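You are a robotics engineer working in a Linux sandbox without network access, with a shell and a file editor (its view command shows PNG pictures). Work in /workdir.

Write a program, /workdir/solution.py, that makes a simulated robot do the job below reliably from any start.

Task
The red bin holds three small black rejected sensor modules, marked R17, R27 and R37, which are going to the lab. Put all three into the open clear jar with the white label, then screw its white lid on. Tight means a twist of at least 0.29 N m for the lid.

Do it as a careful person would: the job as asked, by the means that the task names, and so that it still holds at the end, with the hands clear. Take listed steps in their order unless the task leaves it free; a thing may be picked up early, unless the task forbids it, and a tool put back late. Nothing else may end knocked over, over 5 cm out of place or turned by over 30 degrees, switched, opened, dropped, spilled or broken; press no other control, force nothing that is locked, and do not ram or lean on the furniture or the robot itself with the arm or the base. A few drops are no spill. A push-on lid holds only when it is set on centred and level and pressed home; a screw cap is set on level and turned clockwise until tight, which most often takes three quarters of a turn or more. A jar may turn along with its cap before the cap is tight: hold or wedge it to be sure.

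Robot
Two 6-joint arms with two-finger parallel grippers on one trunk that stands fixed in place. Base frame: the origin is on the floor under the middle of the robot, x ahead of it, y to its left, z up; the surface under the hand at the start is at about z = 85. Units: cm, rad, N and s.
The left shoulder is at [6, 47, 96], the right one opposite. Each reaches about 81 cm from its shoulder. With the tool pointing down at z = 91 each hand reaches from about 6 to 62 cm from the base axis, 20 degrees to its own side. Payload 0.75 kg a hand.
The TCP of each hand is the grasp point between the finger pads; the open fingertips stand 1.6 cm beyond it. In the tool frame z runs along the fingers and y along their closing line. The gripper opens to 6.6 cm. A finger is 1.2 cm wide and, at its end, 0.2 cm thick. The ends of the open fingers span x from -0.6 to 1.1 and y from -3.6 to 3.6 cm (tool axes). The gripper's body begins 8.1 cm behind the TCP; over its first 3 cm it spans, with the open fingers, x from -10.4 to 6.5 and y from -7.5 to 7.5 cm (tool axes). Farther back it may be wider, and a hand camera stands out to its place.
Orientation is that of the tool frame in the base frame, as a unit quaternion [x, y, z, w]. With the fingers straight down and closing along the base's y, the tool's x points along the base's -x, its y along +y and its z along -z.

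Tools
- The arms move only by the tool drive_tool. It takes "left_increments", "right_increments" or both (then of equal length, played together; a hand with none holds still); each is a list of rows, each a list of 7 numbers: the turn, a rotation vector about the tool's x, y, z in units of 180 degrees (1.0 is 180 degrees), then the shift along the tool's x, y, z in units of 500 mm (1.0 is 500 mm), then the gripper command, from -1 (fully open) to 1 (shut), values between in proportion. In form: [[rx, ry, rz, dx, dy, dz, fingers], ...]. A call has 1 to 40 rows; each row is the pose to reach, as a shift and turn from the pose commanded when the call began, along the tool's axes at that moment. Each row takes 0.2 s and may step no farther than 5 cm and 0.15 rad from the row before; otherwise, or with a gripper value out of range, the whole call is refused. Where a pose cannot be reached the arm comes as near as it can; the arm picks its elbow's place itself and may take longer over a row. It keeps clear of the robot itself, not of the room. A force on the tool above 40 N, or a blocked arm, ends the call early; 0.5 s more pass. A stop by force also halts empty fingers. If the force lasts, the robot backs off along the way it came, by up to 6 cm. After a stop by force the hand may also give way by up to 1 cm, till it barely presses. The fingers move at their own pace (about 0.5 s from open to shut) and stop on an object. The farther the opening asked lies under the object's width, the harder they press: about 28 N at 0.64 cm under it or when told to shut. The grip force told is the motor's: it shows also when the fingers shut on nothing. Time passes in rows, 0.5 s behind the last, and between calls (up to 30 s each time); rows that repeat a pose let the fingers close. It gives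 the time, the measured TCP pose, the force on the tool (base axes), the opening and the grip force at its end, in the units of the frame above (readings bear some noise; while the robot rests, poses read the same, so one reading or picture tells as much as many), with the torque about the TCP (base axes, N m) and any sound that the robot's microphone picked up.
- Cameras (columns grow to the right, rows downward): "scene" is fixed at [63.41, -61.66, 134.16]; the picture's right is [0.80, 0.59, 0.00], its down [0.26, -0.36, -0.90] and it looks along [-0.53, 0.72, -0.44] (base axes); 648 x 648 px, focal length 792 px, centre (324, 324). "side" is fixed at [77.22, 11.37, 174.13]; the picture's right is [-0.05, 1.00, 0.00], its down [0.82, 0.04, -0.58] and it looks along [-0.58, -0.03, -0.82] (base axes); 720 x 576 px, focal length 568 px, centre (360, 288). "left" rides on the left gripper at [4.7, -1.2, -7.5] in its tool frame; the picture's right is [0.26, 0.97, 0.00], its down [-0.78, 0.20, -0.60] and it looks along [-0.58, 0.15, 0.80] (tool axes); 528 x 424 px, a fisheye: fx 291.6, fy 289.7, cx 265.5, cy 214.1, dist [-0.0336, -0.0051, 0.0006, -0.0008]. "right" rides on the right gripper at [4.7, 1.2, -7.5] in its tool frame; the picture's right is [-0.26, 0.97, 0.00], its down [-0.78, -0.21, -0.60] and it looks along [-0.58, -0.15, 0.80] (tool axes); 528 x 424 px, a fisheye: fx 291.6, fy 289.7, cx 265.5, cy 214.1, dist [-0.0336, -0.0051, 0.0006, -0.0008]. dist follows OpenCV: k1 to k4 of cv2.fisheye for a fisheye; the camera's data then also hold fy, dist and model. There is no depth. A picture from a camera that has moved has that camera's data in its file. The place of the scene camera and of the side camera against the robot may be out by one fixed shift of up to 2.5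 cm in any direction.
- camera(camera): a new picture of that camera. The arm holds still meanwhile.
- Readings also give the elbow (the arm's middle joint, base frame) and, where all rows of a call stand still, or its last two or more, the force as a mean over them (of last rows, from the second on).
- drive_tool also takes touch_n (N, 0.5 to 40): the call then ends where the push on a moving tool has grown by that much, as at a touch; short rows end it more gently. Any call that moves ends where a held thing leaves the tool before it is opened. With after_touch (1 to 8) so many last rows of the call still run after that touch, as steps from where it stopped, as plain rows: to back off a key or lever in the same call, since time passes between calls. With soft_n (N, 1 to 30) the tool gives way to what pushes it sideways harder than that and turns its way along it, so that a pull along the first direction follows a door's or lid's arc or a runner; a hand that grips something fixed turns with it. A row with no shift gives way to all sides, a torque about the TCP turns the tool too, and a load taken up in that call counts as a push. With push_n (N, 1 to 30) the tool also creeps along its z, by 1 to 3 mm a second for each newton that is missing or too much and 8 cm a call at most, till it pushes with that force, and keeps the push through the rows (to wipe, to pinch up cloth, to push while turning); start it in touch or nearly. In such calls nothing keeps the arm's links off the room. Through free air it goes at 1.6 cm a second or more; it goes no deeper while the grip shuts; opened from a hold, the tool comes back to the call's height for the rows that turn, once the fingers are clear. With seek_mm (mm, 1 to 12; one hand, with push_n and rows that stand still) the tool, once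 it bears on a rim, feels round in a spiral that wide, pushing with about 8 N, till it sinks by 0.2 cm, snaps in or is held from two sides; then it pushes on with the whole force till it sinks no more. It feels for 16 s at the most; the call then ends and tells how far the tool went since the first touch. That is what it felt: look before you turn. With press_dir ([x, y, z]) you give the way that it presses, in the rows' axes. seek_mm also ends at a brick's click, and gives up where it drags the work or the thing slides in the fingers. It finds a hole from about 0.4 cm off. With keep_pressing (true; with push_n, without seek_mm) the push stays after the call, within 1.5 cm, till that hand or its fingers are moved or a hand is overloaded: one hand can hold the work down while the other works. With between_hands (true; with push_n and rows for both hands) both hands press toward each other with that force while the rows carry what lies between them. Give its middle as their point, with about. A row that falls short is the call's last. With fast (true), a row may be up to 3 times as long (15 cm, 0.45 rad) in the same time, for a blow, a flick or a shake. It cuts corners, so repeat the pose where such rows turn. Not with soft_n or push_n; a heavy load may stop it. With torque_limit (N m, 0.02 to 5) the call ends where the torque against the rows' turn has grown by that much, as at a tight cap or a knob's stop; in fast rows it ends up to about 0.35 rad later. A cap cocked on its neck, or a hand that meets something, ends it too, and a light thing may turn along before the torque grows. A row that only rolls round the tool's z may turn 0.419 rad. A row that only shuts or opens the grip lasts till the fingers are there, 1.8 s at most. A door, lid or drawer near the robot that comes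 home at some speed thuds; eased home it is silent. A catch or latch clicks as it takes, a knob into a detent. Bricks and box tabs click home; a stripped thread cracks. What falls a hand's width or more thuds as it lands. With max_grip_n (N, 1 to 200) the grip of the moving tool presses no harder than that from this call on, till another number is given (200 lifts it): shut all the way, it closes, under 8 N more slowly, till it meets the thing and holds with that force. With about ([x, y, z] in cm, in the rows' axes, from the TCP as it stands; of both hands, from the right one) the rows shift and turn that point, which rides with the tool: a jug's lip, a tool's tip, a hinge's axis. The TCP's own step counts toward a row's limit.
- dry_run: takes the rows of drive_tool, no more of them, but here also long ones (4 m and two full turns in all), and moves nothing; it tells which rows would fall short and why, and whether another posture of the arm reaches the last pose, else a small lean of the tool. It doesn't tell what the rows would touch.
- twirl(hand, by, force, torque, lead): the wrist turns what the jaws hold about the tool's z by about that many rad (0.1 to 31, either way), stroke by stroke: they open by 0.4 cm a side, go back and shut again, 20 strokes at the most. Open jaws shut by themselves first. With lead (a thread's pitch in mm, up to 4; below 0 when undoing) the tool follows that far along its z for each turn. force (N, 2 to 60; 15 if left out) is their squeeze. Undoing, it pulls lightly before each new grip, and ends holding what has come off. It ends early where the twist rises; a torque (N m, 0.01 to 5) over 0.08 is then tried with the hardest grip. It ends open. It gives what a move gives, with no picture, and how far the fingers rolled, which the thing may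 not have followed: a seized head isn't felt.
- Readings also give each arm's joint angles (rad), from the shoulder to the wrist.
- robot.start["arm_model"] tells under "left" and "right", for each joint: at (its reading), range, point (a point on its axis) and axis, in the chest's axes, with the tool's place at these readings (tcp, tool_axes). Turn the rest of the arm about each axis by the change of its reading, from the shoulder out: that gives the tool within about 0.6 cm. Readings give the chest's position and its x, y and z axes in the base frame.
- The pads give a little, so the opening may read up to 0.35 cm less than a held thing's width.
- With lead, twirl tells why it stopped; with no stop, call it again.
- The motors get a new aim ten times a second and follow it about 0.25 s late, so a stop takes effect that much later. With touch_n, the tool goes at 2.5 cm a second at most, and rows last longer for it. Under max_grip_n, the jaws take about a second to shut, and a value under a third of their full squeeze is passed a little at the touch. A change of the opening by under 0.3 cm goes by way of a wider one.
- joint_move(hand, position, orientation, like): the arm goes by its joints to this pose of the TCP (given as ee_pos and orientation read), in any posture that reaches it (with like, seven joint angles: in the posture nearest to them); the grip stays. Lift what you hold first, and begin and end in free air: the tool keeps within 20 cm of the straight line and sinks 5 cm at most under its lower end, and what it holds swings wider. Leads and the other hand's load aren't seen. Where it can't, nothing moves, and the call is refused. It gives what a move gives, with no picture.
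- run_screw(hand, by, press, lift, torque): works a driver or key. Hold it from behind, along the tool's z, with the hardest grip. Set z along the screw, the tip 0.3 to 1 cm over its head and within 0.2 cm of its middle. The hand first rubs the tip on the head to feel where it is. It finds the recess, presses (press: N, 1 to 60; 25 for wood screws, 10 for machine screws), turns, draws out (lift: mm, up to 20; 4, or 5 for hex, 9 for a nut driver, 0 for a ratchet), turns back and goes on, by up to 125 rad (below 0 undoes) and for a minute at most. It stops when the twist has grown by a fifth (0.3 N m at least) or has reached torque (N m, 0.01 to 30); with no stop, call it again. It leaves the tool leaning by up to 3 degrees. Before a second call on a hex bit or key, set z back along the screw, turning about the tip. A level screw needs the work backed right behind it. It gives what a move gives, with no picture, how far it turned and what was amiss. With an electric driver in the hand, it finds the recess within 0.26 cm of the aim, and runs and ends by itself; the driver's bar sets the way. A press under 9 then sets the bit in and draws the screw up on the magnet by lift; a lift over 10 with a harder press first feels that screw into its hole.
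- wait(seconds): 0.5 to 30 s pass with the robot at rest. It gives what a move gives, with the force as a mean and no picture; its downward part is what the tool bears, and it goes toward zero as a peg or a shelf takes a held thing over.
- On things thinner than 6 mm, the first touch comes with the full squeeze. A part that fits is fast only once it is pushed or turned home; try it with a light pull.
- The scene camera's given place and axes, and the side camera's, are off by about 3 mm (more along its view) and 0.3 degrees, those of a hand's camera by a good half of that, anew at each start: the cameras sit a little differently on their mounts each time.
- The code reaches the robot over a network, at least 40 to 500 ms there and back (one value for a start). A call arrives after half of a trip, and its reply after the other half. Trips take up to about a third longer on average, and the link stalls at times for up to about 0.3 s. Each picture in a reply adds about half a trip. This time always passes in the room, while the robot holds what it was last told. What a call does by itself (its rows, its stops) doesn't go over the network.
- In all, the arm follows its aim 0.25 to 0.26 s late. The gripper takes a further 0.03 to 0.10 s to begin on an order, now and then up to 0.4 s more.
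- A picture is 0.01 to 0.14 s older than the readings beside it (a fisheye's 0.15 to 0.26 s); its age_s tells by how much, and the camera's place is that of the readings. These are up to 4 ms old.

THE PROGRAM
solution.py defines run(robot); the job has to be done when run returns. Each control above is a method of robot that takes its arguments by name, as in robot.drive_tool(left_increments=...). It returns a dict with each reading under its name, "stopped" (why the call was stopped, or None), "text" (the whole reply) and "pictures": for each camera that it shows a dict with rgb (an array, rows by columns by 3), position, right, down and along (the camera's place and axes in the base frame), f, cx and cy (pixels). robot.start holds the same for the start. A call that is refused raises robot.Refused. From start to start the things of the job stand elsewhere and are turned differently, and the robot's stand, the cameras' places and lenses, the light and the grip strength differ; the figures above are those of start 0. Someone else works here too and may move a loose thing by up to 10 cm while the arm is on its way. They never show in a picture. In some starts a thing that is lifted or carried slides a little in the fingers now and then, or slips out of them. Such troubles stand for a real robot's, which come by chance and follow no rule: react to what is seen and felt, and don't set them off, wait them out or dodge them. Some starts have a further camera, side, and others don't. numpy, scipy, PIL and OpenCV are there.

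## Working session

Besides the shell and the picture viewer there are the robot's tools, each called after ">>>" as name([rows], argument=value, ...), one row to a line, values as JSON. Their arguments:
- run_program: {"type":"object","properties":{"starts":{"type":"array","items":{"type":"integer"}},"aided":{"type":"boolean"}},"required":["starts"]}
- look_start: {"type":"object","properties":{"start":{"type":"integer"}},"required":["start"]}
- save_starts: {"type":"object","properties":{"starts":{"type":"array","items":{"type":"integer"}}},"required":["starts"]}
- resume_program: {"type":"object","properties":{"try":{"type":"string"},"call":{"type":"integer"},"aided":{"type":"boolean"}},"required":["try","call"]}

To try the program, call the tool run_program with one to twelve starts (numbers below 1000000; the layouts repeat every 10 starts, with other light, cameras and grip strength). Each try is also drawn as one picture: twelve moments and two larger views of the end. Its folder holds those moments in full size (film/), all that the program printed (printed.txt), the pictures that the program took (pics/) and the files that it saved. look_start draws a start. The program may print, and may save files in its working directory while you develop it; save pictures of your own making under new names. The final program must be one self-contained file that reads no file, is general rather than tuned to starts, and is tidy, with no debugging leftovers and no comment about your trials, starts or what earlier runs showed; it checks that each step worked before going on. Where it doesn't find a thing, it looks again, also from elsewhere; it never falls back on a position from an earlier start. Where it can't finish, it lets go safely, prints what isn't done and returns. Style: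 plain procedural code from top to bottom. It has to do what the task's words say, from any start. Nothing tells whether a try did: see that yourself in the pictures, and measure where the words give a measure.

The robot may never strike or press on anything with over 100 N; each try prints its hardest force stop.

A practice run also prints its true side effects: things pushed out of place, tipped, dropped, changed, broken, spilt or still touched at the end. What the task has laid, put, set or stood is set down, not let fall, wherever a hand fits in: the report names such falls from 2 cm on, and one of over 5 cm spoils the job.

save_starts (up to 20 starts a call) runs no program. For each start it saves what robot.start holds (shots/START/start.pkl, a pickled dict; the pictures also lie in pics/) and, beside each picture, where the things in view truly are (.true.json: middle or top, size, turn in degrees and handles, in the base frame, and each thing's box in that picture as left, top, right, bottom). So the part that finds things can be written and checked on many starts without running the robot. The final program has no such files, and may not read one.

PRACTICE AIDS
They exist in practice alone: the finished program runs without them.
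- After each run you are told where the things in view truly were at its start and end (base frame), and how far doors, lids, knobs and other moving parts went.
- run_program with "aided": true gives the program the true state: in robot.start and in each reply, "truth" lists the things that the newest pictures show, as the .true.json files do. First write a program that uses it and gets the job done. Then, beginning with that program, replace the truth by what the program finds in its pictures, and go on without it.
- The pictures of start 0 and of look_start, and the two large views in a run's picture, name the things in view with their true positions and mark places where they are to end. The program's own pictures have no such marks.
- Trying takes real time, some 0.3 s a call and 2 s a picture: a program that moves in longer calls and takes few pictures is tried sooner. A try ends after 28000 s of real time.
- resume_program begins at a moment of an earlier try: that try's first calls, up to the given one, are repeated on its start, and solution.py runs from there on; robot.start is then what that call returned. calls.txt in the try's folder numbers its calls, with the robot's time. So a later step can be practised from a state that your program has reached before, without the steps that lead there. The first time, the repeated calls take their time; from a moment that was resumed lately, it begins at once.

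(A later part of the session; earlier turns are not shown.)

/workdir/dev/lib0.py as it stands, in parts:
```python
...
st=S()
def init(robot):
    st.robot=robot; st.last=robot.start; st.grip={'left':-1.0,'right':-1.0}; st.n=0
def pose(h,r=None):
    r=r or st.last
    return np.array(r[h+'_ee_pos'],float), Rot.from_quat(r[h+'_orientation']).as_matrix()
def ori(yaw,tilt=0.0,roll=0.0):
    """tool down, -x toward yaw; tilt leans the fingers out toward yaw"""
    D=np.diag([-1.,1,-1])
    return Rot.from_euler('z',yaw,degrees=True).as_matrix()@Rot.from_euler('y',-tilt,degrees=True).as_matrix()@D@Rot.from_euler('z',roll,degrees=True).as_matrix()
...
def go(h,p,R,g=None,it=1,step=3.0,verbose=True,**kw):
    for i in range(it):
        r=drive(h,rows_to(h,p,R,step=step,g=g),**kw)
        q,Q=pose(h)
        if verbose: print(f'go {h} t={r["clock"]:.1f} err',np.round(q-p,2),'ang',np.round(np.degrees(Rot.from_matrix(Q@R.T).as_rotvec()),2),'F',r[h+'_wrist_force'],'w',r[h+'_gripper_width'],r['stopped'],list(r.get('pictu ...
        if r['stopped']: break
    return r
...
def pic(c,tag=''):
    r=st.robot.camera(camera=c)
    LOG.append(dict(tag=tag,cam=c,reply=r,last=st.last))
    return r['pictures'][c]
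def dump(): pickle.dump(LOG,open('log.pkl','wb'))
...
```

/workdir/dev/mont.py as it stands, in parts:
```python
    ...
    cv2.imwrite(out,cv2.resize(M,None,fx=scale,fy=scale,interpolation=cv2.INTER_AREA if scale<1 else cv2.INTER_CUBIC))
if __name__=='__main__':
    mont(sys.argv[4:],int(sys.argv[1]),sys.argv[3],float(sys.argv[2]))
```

View /workdir/dev/m1.png

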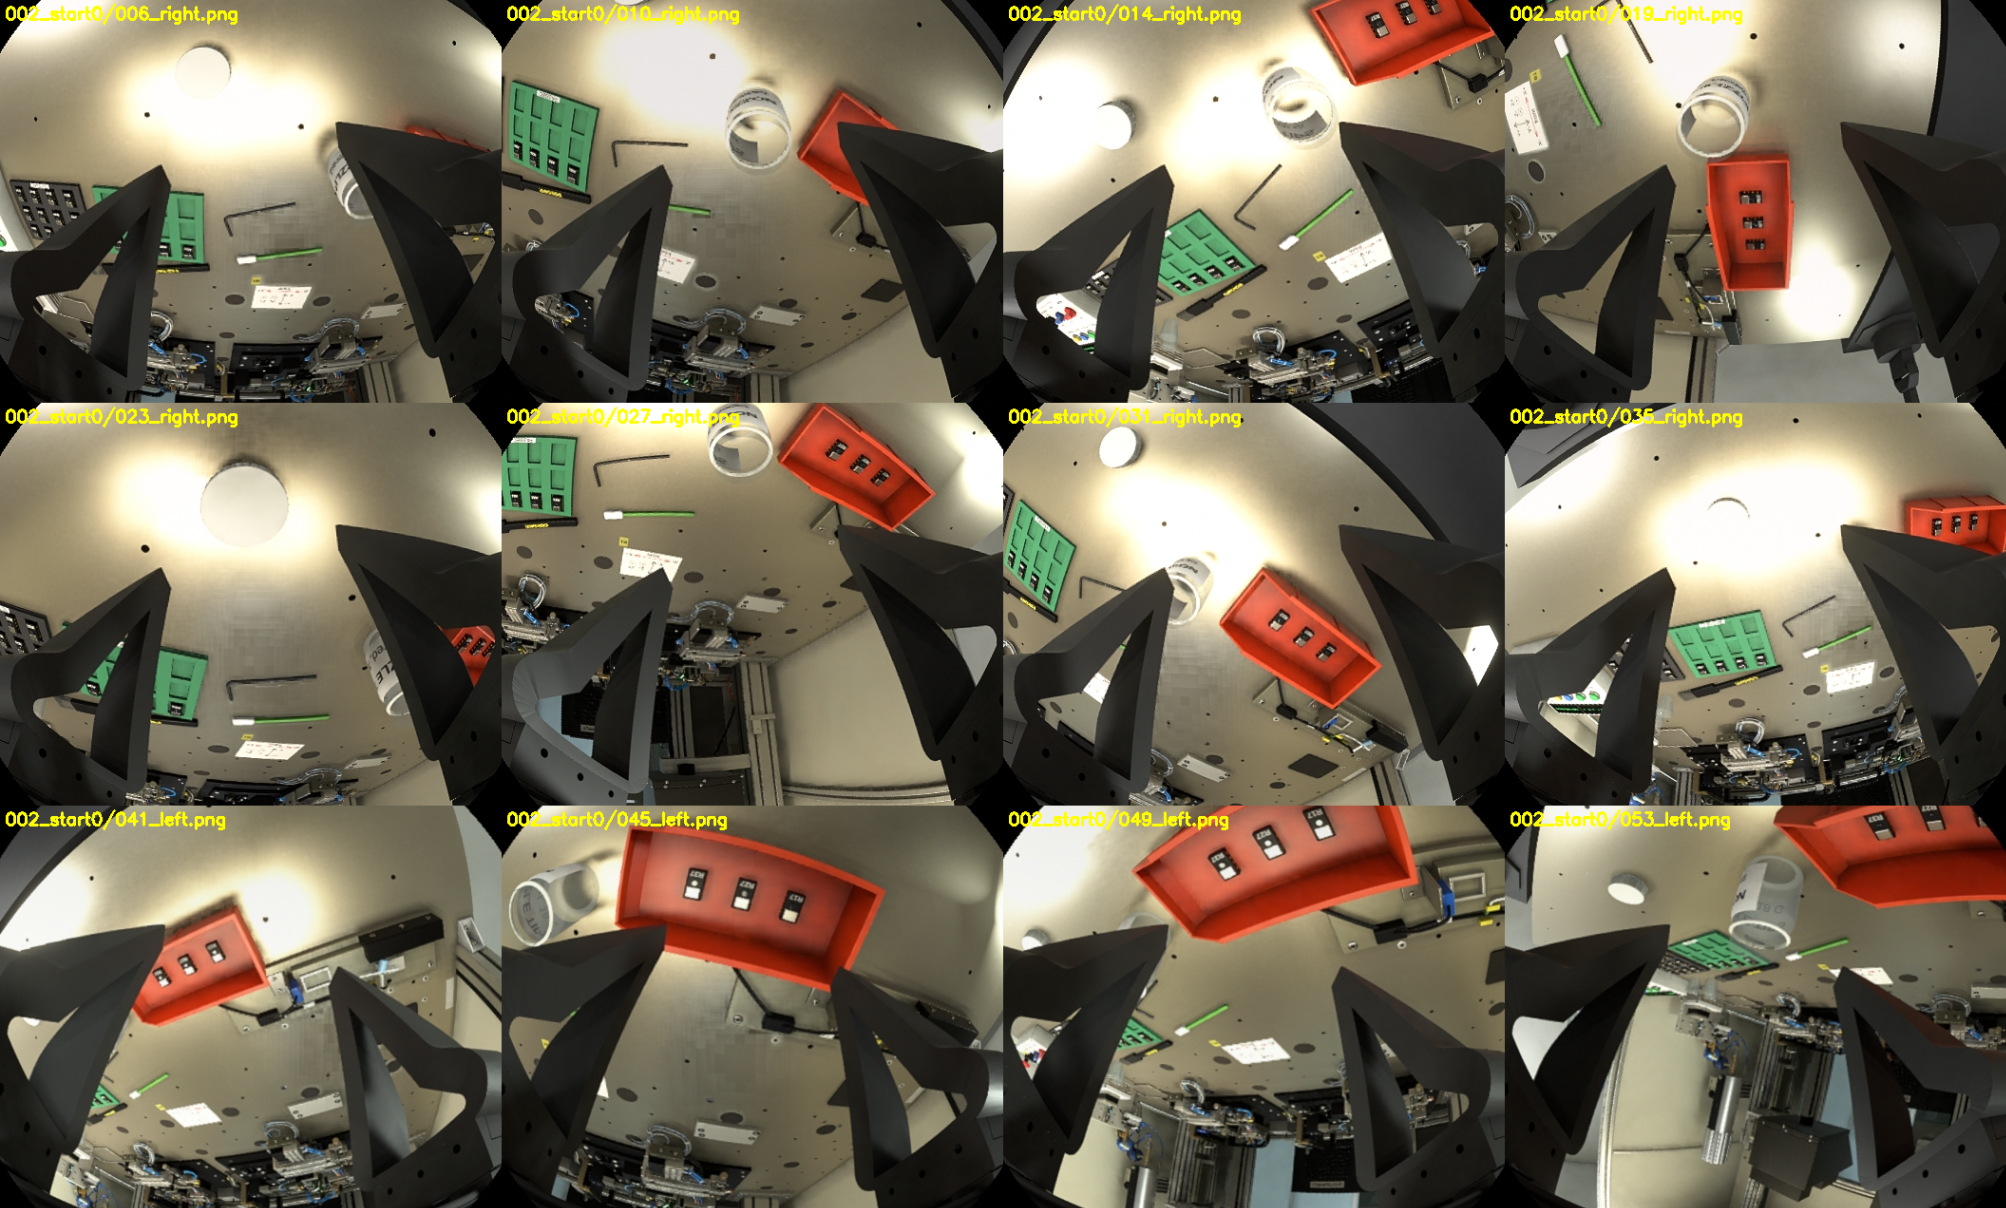

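View /workdir/dev/m2.png

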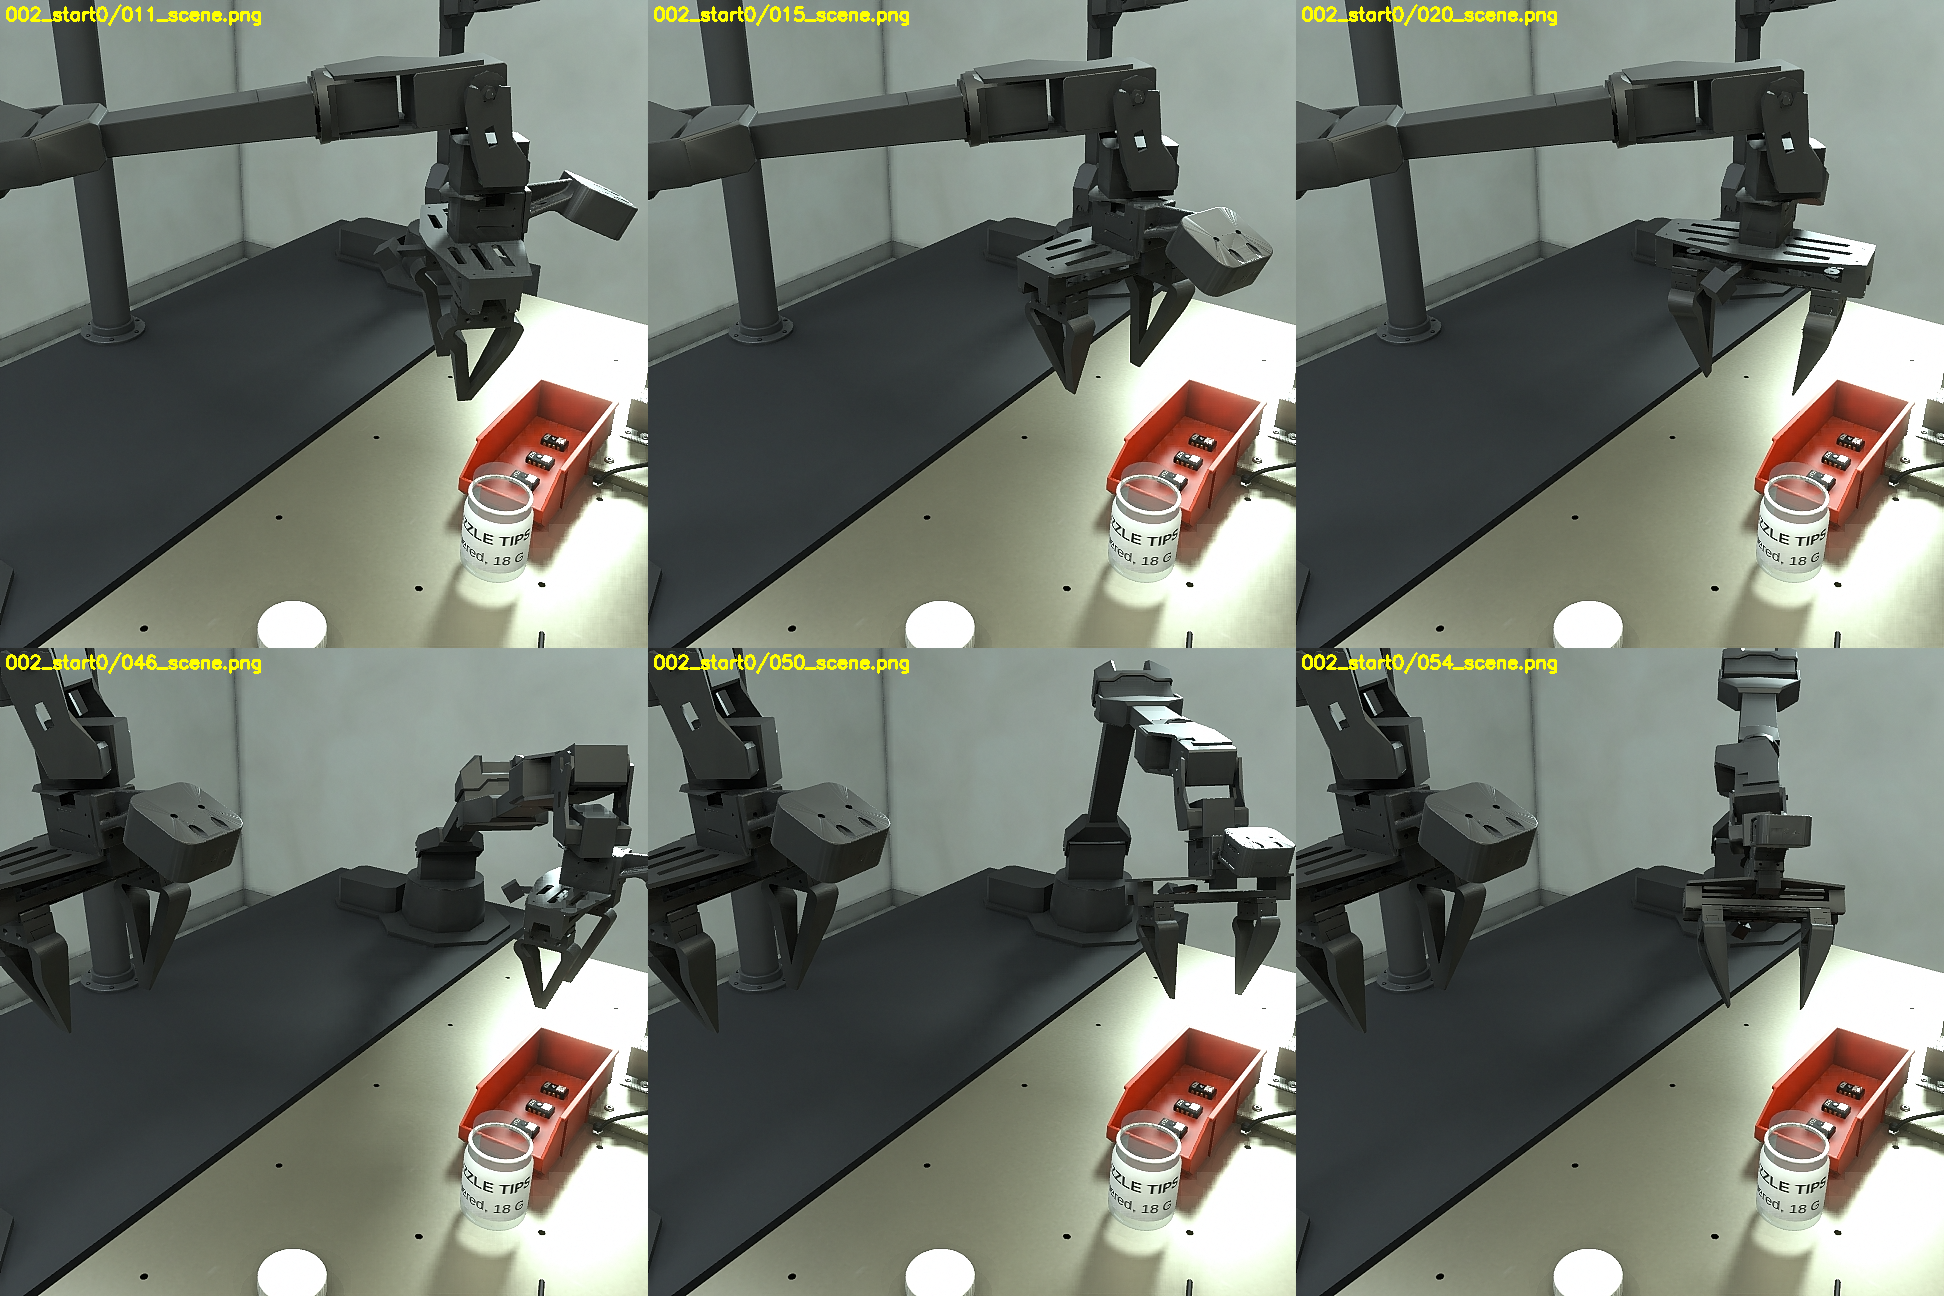

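```bash
cd /workdir; cat > dev/cam.py <<'E'
import numpy as np, cv2, pickle, json, glob
from scipy.spatial.transform import Rotation as Rot
class Cam:
    def __init__(s,p):
        s.rgb=p['rgb']; s.p=np.array(p['position'],float)
        R=np.stack([p['right'],p['down'],p['along']],1).astype(float)
        U,_,V=np.linalg.svd(R); s.R=U@V
        s.f=np.array([p['f'],p.get('fy',p['f'])]); s.c=np.array([p['cx'],p['cy']]); s.k=np.array(p['dist']) if 'dist' in p else None
    def moved(s,w,t):
        import copy
        c=copy.copy(s); c.R=Rot.from_rotvec(w).as_matrix()@s.R; c.p=s.p+t; return c
    def proj(s,X):
        Y=(np.asarray(X,float)-s.p)@s.R
        if s.k is None: return Y[...,:2]/np.maximum(Y[...,2:],1e-3)*s.f+s.c
        r=np.hypot(Y[...,0],Y[...,1])+1e-12; th=np.arctan2(r,Y[...,2]); t2=th*th; k=s.k
        d=th*(1+t2*(k[0]+t2*(k[1]+t2*(k[2]+t2*k[3]))))
        return Y[...,:2]*(d/r)[...,None]*s.f+s.c
    def ray(s,uv):
        m=(np.asarray(uv,float)-s.c)/s.f
        if s.k is None: Y=np.concatenate([m,np.ones_like(m[...,:1])],-1); Y/=np.linalg.norm(Y,axis=-1,keepdims=True)
        else:
            d=np.linalg.norm(m,axis=-1)+1e-12; th=d.copy(); k=s.k
            for i in range(8):
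                t2=th*th; th=d/(1+t2*(k[0]+t2*(k[1]+t2*(k[2]+t2*k[3]))))
            Y=np.concatenate([m*(np.sin(th)/d)[...,None],np.cos(th)[...,None]],-1)
        return Y@s.R.T
    def hit(s,uv,z):
        d=s.ray(uv); return s.p+d*((z-s.p[2])/d[...,2])[...,None]
    def ortho(s,z,x0,x1,y0,y1,res):
        xs=np.arange(x0,x1,1/res); ys=np.arange(y0,y1,1/res)
        X=np.stack(np.broadcast_arrays(xs[:,None],ys[None,:],z),-1)
        uv=s.proj(X).astype(np.float32)
        return cv2.remap(np.ascontiguousarray(s.rgb),uv[...,0],uv[...,1],cv2.INTER_LINEAR)
def save(f,rgb): cv2.imwrite(f,np.ascontiguousarray(rgb[...,::-1]))
def grid(ims,cols):
    h=max(i.shape[0] for i in ims);w=max(i.shape[1] for i in ims)
    M=np.zeros((((len(ims)+cols-1)//cols)*h,cols*w,3),np.uint8)
    for k,i in enumerate(ims):
        r,c=divmod(k,cols);M[r*h:r*h+i.shape[0],c*w:c*w+i.shape[1]]=i if i.ndim==3 else i[...,None]
    return M
E
cat > dev/a1.py <<'E'
from cam import *
L=pickle.load(open('../runs/002_start0/log.pkl','rb'))
s0=pickle.load(open('../shots/0/start.pkl','rb'))
cams=[Cam(s0['pictures']['side']),Cam(s0['pictures']['scene'])]+[Cam(l['reply']['pictures'][l['cam']]) for l in L if l['cam']!='scene']
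T=json.load(open('../shots/0/pics/000_side.true.json'))['things']
ims=[]
for c in [cams[i] for i in (0,1,2,3,4,5,8,10,11)]:
    o=c.ortho(85.5,20,75,-45,35,8)
    for t in T:
        cv2.drawMarker(o,(int((t['centre'][1]+45)*8),int((t['centre'][0]-20)*8)),(0,0,255),cv2.MARKER_CROSS,10,1)
    ims.append(o)
save('m1.png',grid(ims,3))
print(L[0]['reply']['taken'],L[0]['reply']['text'])
E
cd dev; python a1.py
```

```text
 taken
```

View /workdir/dev/m1.png

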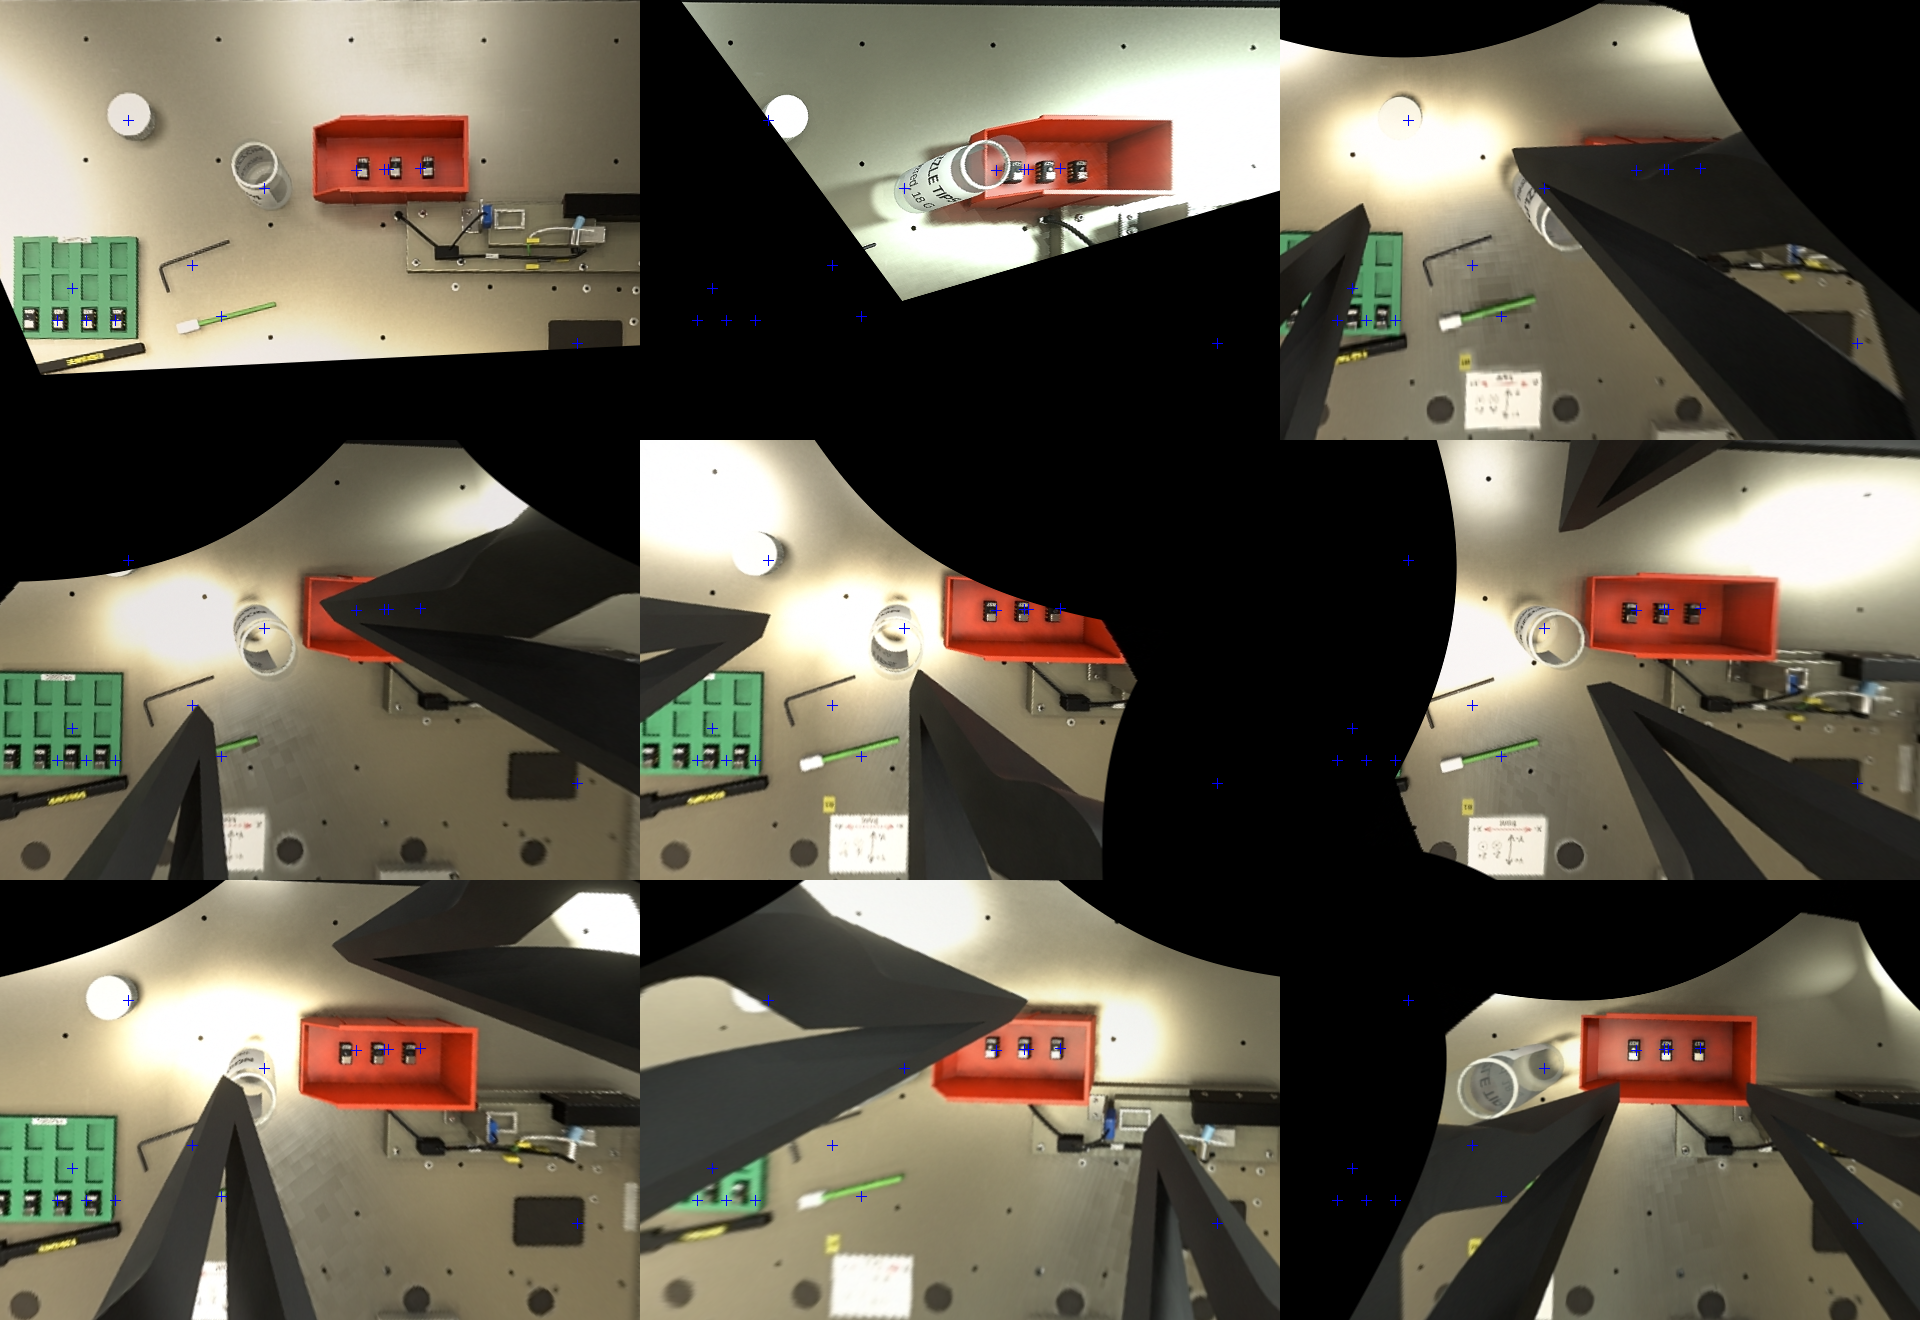

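```bash
cd /workdir/dev; cat > a2.py <<'E'
from cam import *
L=pickle.load(open('../runs/002_start0/log.pkl','rb'))
print(L[0]['reply']['truth'][:3]); print(L[0]['reply']['pictures']['right'].keys())
print(L[0]['last']['truth'][:2])
from scipy.optimize import least_squares
def corners(t):
    s=np.array(t['size'])/2; R=Rot.from_euler('z',t['yaw'],degrees=True).as_matrix()
    C=np.array([[i,j,k] for i in(-1,1) for j in(-1,1) for k in(-1,1)])*s
    return C@R.T+t['centre']
for s in range(0,6):
  d=pickle.load(open(f'../shots/{s}/start.pkl','rb'))
  for cn in ('right','scene','side'):
    c=Cam(d['pictures'][cn]); T=[t for t in json.load(open(f'../shots/{s}/pics/000_{cn}.true.json'))['things'] if 'box' in t]
    if s==0:
      for t in T:
        uv=c.proj(corners(t)); print(cn,t['name'],t['box'],np.round([*uv.min(0),*uv.max(0)],1))
E
python a2.py | cut -c1-700
```

```text
[{'name': 'rejected sensor module', 'centre': [41.1, 7.6, 85.7], 'size': [1.5, 2.6, 0.9], 'yaw': -90.0, 'tilt': 0, 'foot_top_z': [85.3, 86.2]}, {'name': 'nozzle tip jar', 'centre': [43.5, -12.0, 89.4], 'size': [5.6, 5.6, 8.8], 'yaw': -2.0, 'tilt': 0, 'foot_top_z': [85.0, 93.8]}, {'name': 'rejected sensor module', 'centre': [41.2, 3.6, 85.7], 'size': [1.5, 2.6, 0.9], 'yaw': -90.0, 'tilt': 0, 'foot_top_z': [85.3, 86.2]}]
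dict_keys(['position', 'right', 'down', 'along', 'f', 'cx', 'cy', 'fy', 'dist', 'model', 'age_s', 'rgb'])
[{'name': 'rejected sensor module', 'centre': [41.1, 7.6, 85.7], 'size': [1.5, 2.6, 0.9], 'yaw': -90.0, 'tilt': 0, 'foot_top_z': [85.3, 86.2]}, {'name': 'nozzle tip jar', 'centre': [43.5, -12.0, 89.4], 'size': [5.6, 5.6, 8.8], 'yaw': -2.0, 'tilt': 0, 'foot_top_z': [85.0, 93.8]}]
right rejected sensor module [447, 116, 463, 139] [459.6 114.8 470.8 134.1]
right nozzle tip jar [311, 140, 368, 212] [320.2 135.9 383.4 216.2]
right rejected sensor module [427, 119, 441, 141] [438.3 117.7 449.9 137.9]
right rejected sensor module [404, 123, 417, 137] [414.5 121.3 426.9 142.2]
right lid [167, 110, 211, 154] [173.8 105.6 227.1 156.6]
right hex key [251, 205, 303, 247] [260.8 202.9 325.6 246.6]
right red reject bin [367, 76, 505, 156] [378.1  95.4 505.3 179.8]
right foam swab [275, 236, 345, 268] [286.4 232.  358.8 268.1]
right green module tray [165, 218, 250, 287] [153.9 217.2 261.9 285.6]
right sensor module [227, 262, 239, 275] [239.4 260.3 252.4 275.3]
right sensor module [208, 265, 221, 278] [219.7 263.6 233.2 278.2]
right sensor module [189, 267, 202, 280] [200.9 266.6 214.7 280.7]
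scene rejected sensor module [540, 433, 569, 452] [529.3 437.1 559.5 459.4]
scene nozzle tip jar [460, 462, 534, 583] [435.3 459.9 537.  606. ]
scene rejected sensor module [525, 451, 555, 471] [514.2 455.3 545.4 478.9]
scene rejected sensor module [509, 470, 540, 491] [498.  474.8 530.3 499.9]
scene lid [257, 601, 327, 648] [228.9 602.7 326.1 694.4]
scene hex key [538, 631, 545, 648] [516.6 641.8 575.  770. ]
scene red reject bin [458, 377, 620, 528] [445.7 382.9 606.3 543.1]
side rejected sensor module [349, 409, 359, 426] [342.8 409.  352.9 426.5]
side nozzle tip jar [206, 391, 249, 443] [193.6 387.4 247.8 445.7]
side rejected sensor module [324, 409, 334, 426] [318.1 408.4 328.9 426. ]
side rejected sensor module [299, 408, 310, 425] [293.5 407.9 304.8 425.4]
side lid [125, 358, 158, 389] [117.  358.1 157.9 390.6]
side hex key [130, 465, 192, 506] [124.9 464.1 190.7 506.1]
side red reject bin [264, 379, 385, 445] [256.1 379.6 377.7 446.2]
side foam swab [131, 519, 219, 544] [126.4 514.1 215.4 544.4]
side black shim plate [450, 548, 517, 576] [443.  545.9 511.5 598. ]
side green module tray [0, 454, 121, 547] [-13.2 454.  117.5 546.1]
side sensor module [76, 518, 93, 538] [ 71.1 517.2  89.5 537.9]
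side sensor module [51, 516, 69, 537] [ 46.7 515.9  65.7 536.6]
side sensor module [26, 515, 44, 535] [ 22.4 514.7  42.  535.3]
```

```bash
cd /workdir/dev; cat > ba.py <<'E'
from cam import *
from scipy.optimize import least_squares
from scipy.sparse import lil_matrix
RES=6; X0,X1,Y0,Y1=18,88,-62,50
def finger_mask(c):
    if c.k is None:
        g=cv2.blur(c.rgb.max(2),(9,9)); m=(g<70).astype(np.uint8)
        return cv2.dilate(cv2.morphologyEx(m,cv2.MORPH_OPEN,np.ones((15,15),np.uint8)),np.ones((15,15),np.uint8))
    g=cv2.blur(c.rgb.max(2),(3,3)); m=(g<75).astype(np.uint8)
    m=cv2.morphologyEx(m,cv2.MORPH_OPEN,np.ones((7,7),np.uint8))
    n,lab=cv2.connectedComponents(m)
    keep=set(lab[:,0])|set(lab[:,-1])|set(lab[-1]); keep.discard(0)
    return cv2.dilate(np.isin(lab,list(keep)).astype(np.uint8),np.ones((11,11),np.uint8))
def prep(c):
    xs=np.arange(X0,X1,1/RES); ys=np.arange(Y0,Y1,1/RES)
    X=np.stack(np.broadcast_arrays(xs[:,None],ys[None,:],85.),-1)
    uv=c.proj(X).astype(np.float32)
    g=cv2.remap(c.rgb[...,1].astype(np.float32),uv[...,0],uv[...,1],cv2.INTER_CUBIC)
    ok=cv2.remap(1-finger_mask(c),uv[...,0],uv[...,1],cv2.INTER_NEAREST)
    d=X-c.p; r=np.linalg.norm(d,axis=-1); ok=ok&(c.f[0]/r*np.abs(d[...,2])/r>2.0)
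    g=np.log(np.maximum(g,0)+20); g=cv2.GaussianBlur(g,(0,0),1.0)-cv2.GaussianBlur(g,(0,0),5)
    return g,cv2.erode(ok.astype(np.uint8),np.ones((17,17),np.uint8))
def w(px): return np.array([X0+px[1]/RES,Y0+px[0]/RES,85.])
def match(cams,search):
    P=[prep(c) for c in cams]; obs=[]; pts=[]; h=9; S=int(search*RES)
    for i,(g,ok) in enumerate(P):
        cs=cv2.goodFeaturesToTrack(g,60,0.003,12,mask=ok,blockSize=7)
        if cs is None: continue
        for (u,v) in cs[:,0].astype(int):
            if min(u,v)<h+S or v>=g.shape[0]-h-S or u>=g.shape[1]-h-S: continue
            t=g[v-h:v+h+1,u-h:u+h+1]; tr=[]
            for j,(g2,ok2) in enumerate(P):
                if j==i or not ok2[v,u]: continue
                r=cv2.matchTemplate(g2[v-h-S:v+h+S+1,u-h-S:u+h+S+1],t,cv2.TM_CCOEFF_NORMED)
                _,m,_,(a,b)=cv2.minMaxLoc(r)
                if m<0.8 or min(a,b)==0 or max(a,b)==2*S or not ok2[v+b-S,u+a-S]: continue
                r2=r.copy(); r2[max(0,b-4):b+5,max(0,a-4):a+5]=0
                if r2.max()>m-0.1: continue
                da=0.5*(r[b,a-1]-r[b,a+1])/(r[b,a-1]+r[b,a+1]-2*m); db=0.5*(r[b-1,a]-r[b+1,a])/(r[b-1,a]+r[b+1,a]-2*m)
                tr.append((j,cams[j].proj(w((u+a+da-S,v+b+db-S)))))
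            if len(tr)>=1:
                k=len(pts); pts.append(w((u,v)))
                obs.append((i,k,*cams[i].proj(w((u,v))))); obs+=[(j,k,*uv) for j,uv in tr]
    return np.array(pts),np.array(obs)
def solve(c0,cams,pts,obs,anch):
    n=len(cams); ci=obs[:,0].astype(int); pi=obs[:,1].astype(int)
    rays=np.zeros((len(obs),3))
    for i,c in enumerate(c0): rays[ci==i]=c.ray(obs[ci==i,2:])@c.R
    x=np.array([np.r_[Rot.from_matrix(c.R@a.R.T).as_rotvec(),c.p-a.p] for c,a in zip(cams,c0)])
    R0=np.array([c.R for c in c0]);p0=np.array([c.p for c in c0]); f=np.array([c.f[0] for c in c0])
    sg=np.array([[.005]*3+[2]*3 if c.k is None else [.1]*3+[3]*3 for c in c0])
    X=pts.copy()
    for i,uv,A in anch:
        X=np.vstack([X,A]); ci=np.r_[ci,i]; pi=np.r_[pi,len(X)-1]; rays=np.vstack([rays,c0[i].ray(np.array(uv,float))@c0[i].R])
    na=len(anch); A0=X[len(X)-na:].copy()
    R=Rot.from_rotvec(x[:,:3]).as_matrix()@R0; p=p0+x[:,3:]
    for it in range(25):
        d=X[pi]-p[ci]; r=np.linalg.norm(d,axis=1); u=d/r[:,None]; m=np.einsum('nij,nj->ni',R[ci],rays)
        e=(u-m)*f[ci,None]; en=np.linalg.norm(e,axis=1); sc=max(0.7,8*0.7**it); wt=1/(1+(en/sc)**2)/0.5**2
        wt[len(obs):]=4
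        JX=(np.eye(3)-u[:,:,None]*u[:,None,:])*(f[ci]/r)[:,None,None]
        K=np.zeros((len(m),3,3));K[:,0,1]=-m[:,2];K[:,0,2]=m[:,1];K[:,1,2]=-m[:,0];K=(K-K.transpose(0,2,1))*f[ci,None,None]
        Jc=np.concatenate([K,-JX],2)
        U=np.zeros((n,6,6));gc=np.zeros((n,6));V=np.zeros((len(X),3,3));gx=np.zeros((len(X),3));W=np.zeros((len(X),n,6,3))
        np.add.at(U,ci,np.einsum('n,nki,nkj->nij',wt,Jc,Jc));np.add.at(gc,ci,np.einsum('n,nki,nk->ni',wt,Jc,e))
        np.add.at(V,pi,np.einsum('n,nki,nkj->nij',wt,JX,JX));np.add.at(gx,pi,np.einsum('n,nki,nk->ni',wt,JX,e))
        np.add.at(W,(pi,ci),np.einsum('n,nki,nkj->nij',wt,Jc,JX))
        x=np.c_[Rot.from_matrix(R@R0.transpose(0,2,1)).as_rotvec(),p-p0]
        U+=np.eye(6)/sg[:,None,:]**2; gc+=x/sg**2
        dz=X[:,2]-85; s=max(0.1,1*0.8**it); wz=1/s**2/(1+(dz/s)**2)**2+0.05; wz[len(X)-na:]=0
        V[:,2,2]+=wz; gx[:,2]+=wz*dz; V+=np.eye(3)*1e-3
        if na: V[-na:]+=np.eye(3)*1e4; gx[-na:]+=1e4*(X[-na:]-A0)
        Vi=np.linalg.inv(V); W=W.reshape(len(X),n*6,3); WV=W@Vi
        from scipy.linalg import block_diag
        H=block_diag(*U)-np.einsum('nik,njk->ij',WV,W,optimize=True); g=gc.ravel()-np.einsum('nik,nk->i',WV,gx)
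        dc=-np.linalg.solve(H,g); X-=np.einsum('nij,nj->ni',Vi,gx+np.einsum('nik,i->nk',W,dc)); dc=dc.reshape(n,6)
        R=Rot.from_rotvec(dc[:,:3]).as_matrix()@R; p=p+dc[:,3:]
    x=np.c_[Rot.from_matrix(R@R0.transpose(0,2,1)).as_rotvec(),p-p0]
    return [c.moved(a[:3],a[3:]) for c,a in zip(c0,x)],np.bincount(ci[en<1.5],minlength=n),X
def anchors(s,cn,i):
    out=[]
    for t in json.load(open(f'/workdir/shots/{s}/pics/000_{cn}.true.json'))['things']:
        b=t.get('box')
        if b and t['name'] in('sensor module','rejected sensor module','lid') and b[0]>0 and b[1]>0 and b[3]<570 and cn=='side': out.append((i,((b[0]+b[2]-1)/2,(b[1]+b[3]-1)/2),np.array(t['centre'])+[0,0,.04]))
    return out
def localise(s,pics):
    s0=pickle.load(open(f'/workdir/shots/{s}/start.pkl','rb'))
    c0=[Cam(s0['pictures']['side']),Cam(s0['pictures']['scene'])]+[Cam(p) for p in pics]; cams=c0
    for search in (4,2,1):
        pts,obs=match(cams,search); cams,cnt,X=solve(c0,cams,pts,obs,anchors(s,'side',0))
    return c0,cams,cnt
def report(s,L):
    L=[l for l in L if l['cam'] in('left','right')]
    c0,cams,cnt=localise(s,[l['reply']['pictures'][l['cam']] for l in L])
    for i in (0,1): print('fixed',cnt[i],np.round(cams[i].p-c0[i].p,2),np.round(np.degrees(Rot.from_matrix(cams[i].R@c0[i].R.T).as_rotvec()),2))
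    for l,a,c,k in zip(L,c0[2:],cams[2:],cnt[2:]):
        h=l['cam']; p=np.array(l['last'][h+'_ee_pos']); R=Rot.from_quat(l['last'][h+'_orientation']).as_matrix()
        D=c.R@a.R.T; tcp=c.p+D@(p-a.p); wv=np.degrees(Rot.from_matrix(D).as_rotvec())
        l['dp']=tcp-p; l['dw']=wv; l['true']=c; l['cnt']=k
        print(h[0],k,np.round(p,0),'dp',np.round(tcp-p,2),'dw',np.round(wv,2),'tool',np.round(R.T@wv,2),np.round(np.delete(l['last'][h+'_joint angles'],2),2))
    return L
if __name__=='__main__':
    import sys
    np.set_printoptions(suppress=True,linewidth=200)
    L=report(int(sys.argv[1].split('start')[1].strip('/')),pickle.load(open(sys.argv[1]+'/log.pkl','rb')))
    pickle.dump(L,open(sys.argv[1]+'/loc.pkl','wb'))
E
time python ba.py ../runs/002_start0
```

```text
fixed 122 [-0.44 -1.21 -0.57] [ 0.24 -0.17  0.05]
fixed 40 [-0.26 -1.55 -0.9 ] [0.43 0.13 0.14]
r 232 [ 35. -25. 105.] dp [-0.05  0.4  -0.17] dw [ 1.37 -1.    1.58] tool [-0.94 -1.41 -1.58] [0.65 0.01 1.59 0.   1.54 0.3 ]
r 261 [ 40. -15. 105.] dp [-0.13  0.41  0.01] dw [ 1.63 -0.98  1.52] tool [-0.62 -1.8  -1.53] [0.76 0.39 1.06 0.   1.69 0.06]
r 273 [ 40. -15. 105.] dp [-0.01  0.33 -0.14] dw [ 1.49 -0.9   1.71] tool [-1.7  -0.33 -1.71] [0.76 0.4  1.06 0.   1.68 1.11]
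r 168 [ 40. -15. 105.] dp [-0.23  0.37 -0.15] dw [ 1.49 -0.87  1.59] tool [ 1.14 -1.29 -1.6 ] [ 0.76  0.4   1.07  0.    1.69 -1.  ]
r 133 [ 35. -29.  95.] dp [-0.02  0.31 -0.17] dw [ 1.41 -1.1   1.39] tool [-0.69 -1.65 -1.4 ] [0.55 0.   1.94 0.   1.19 0.03]
r 311 [ 40. -15. 108.] dp [-0.16  0.42  0.17] dw [ 0.85 -1.3   1.48] tool [-0.46 -1.55 -1.41] [ 0.77  0.08  1.47 -0.04  1.16  0.08]
r 243 [ 33. -10. 108.] dp [-0.19  0.5  -0.29] dw [ 1.81 -0.32  1.71] tool [-0.47 -1.58 -1.89] [0.93 0.65 0.55 0.02 2.2  0.07]
r 294 [ 30. -25. 110.] dp [-0.05  0.45 -0.18] dw [ 1.4  -0.91  1.67] tool [-1.4  -0.91 -1.67] [ 0.74 -0.11  1.56  0.    1.69  0.74]
l 179 [ 35.  15. 108.] dp [0.17 0.23 0.14] dw [0.15 0.59 1.7 ] tool [ 0.27  0.55 -1.7 ] [ 0.84  0.27  1.15 -0.    1.73  0.14]
l 135 [ 41.   4. 100.] dp [0.13 0.33 0.1 ] dw [0.06 0.77 1.39] tool [-0.06  0.77 -1.38] [0.89 0.94 0.24 0.   1.96 0.88]
l 158 [ 41.   4. 100.] dp [0.18 0.15 0.06] dw [-0.27  1.1   1.72] tool [ 0.32  0.58 -1.95] [ 0.9   0.46  1.16 -0.04  1.17  0.12]
l 105 [ 35.  -3. 100.] dp [ 0.27  0.26 -0.02] dw [-0.5   1.37  1.66] tool [-0.17  0.38 -2.17] [ 1.07  0.31  1.55 -0.17  0.5   0.23]
real	0m12.290s
user	0m12.671s
sys	0m1.045s
```

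```bash
cd /workdir; cat > dev/exp2.py <<'E'
def run(robot):
    init(robot)
    V=dict(verbose=False)
    go('left',[22,28,112],ori(-45),**V)
    for p,R in [([38,-25,105],ori(30)),([40,-15,106],ori(40)),([33,0,106],ori(60)),([33,0,106],ori(60,0,70)),([33,0,106],ori(60,0,-70)),([36,-10,110],ori(50,25)),([32,-22,100],ori(45,45)),([30,-20,102],ori(50,70)),([28,-25,110],ori(30,-15))]:
        go('right',p,R,**V); robot.wait(seconds=0.5); st.last=robot.wait(seconds=0.5); pic('right')
    go('right',[22,-28,112],ori(45),**V)
    for p,R in [([35,15,108],ori(-40)),([42,14,102],ori(0)),([42,6,102],ori(-20,15)),([32,0,106],ori(-60)),([32,0,106],ori(-60,0,-60)),([35,-3,104],ori(-55,30)),([30,5,102],ori(-60,55)),([30,5,103],ori(-60,72)),([28,15,110],ori(-50,-15))]:
        go('left',p,R,**V); st.last=robot.wait(seconds=0.5); pic('left')
    dump()
E
cat dev/lib0.py dev/exp2.py > solution.py
```

```text
(no output)
```

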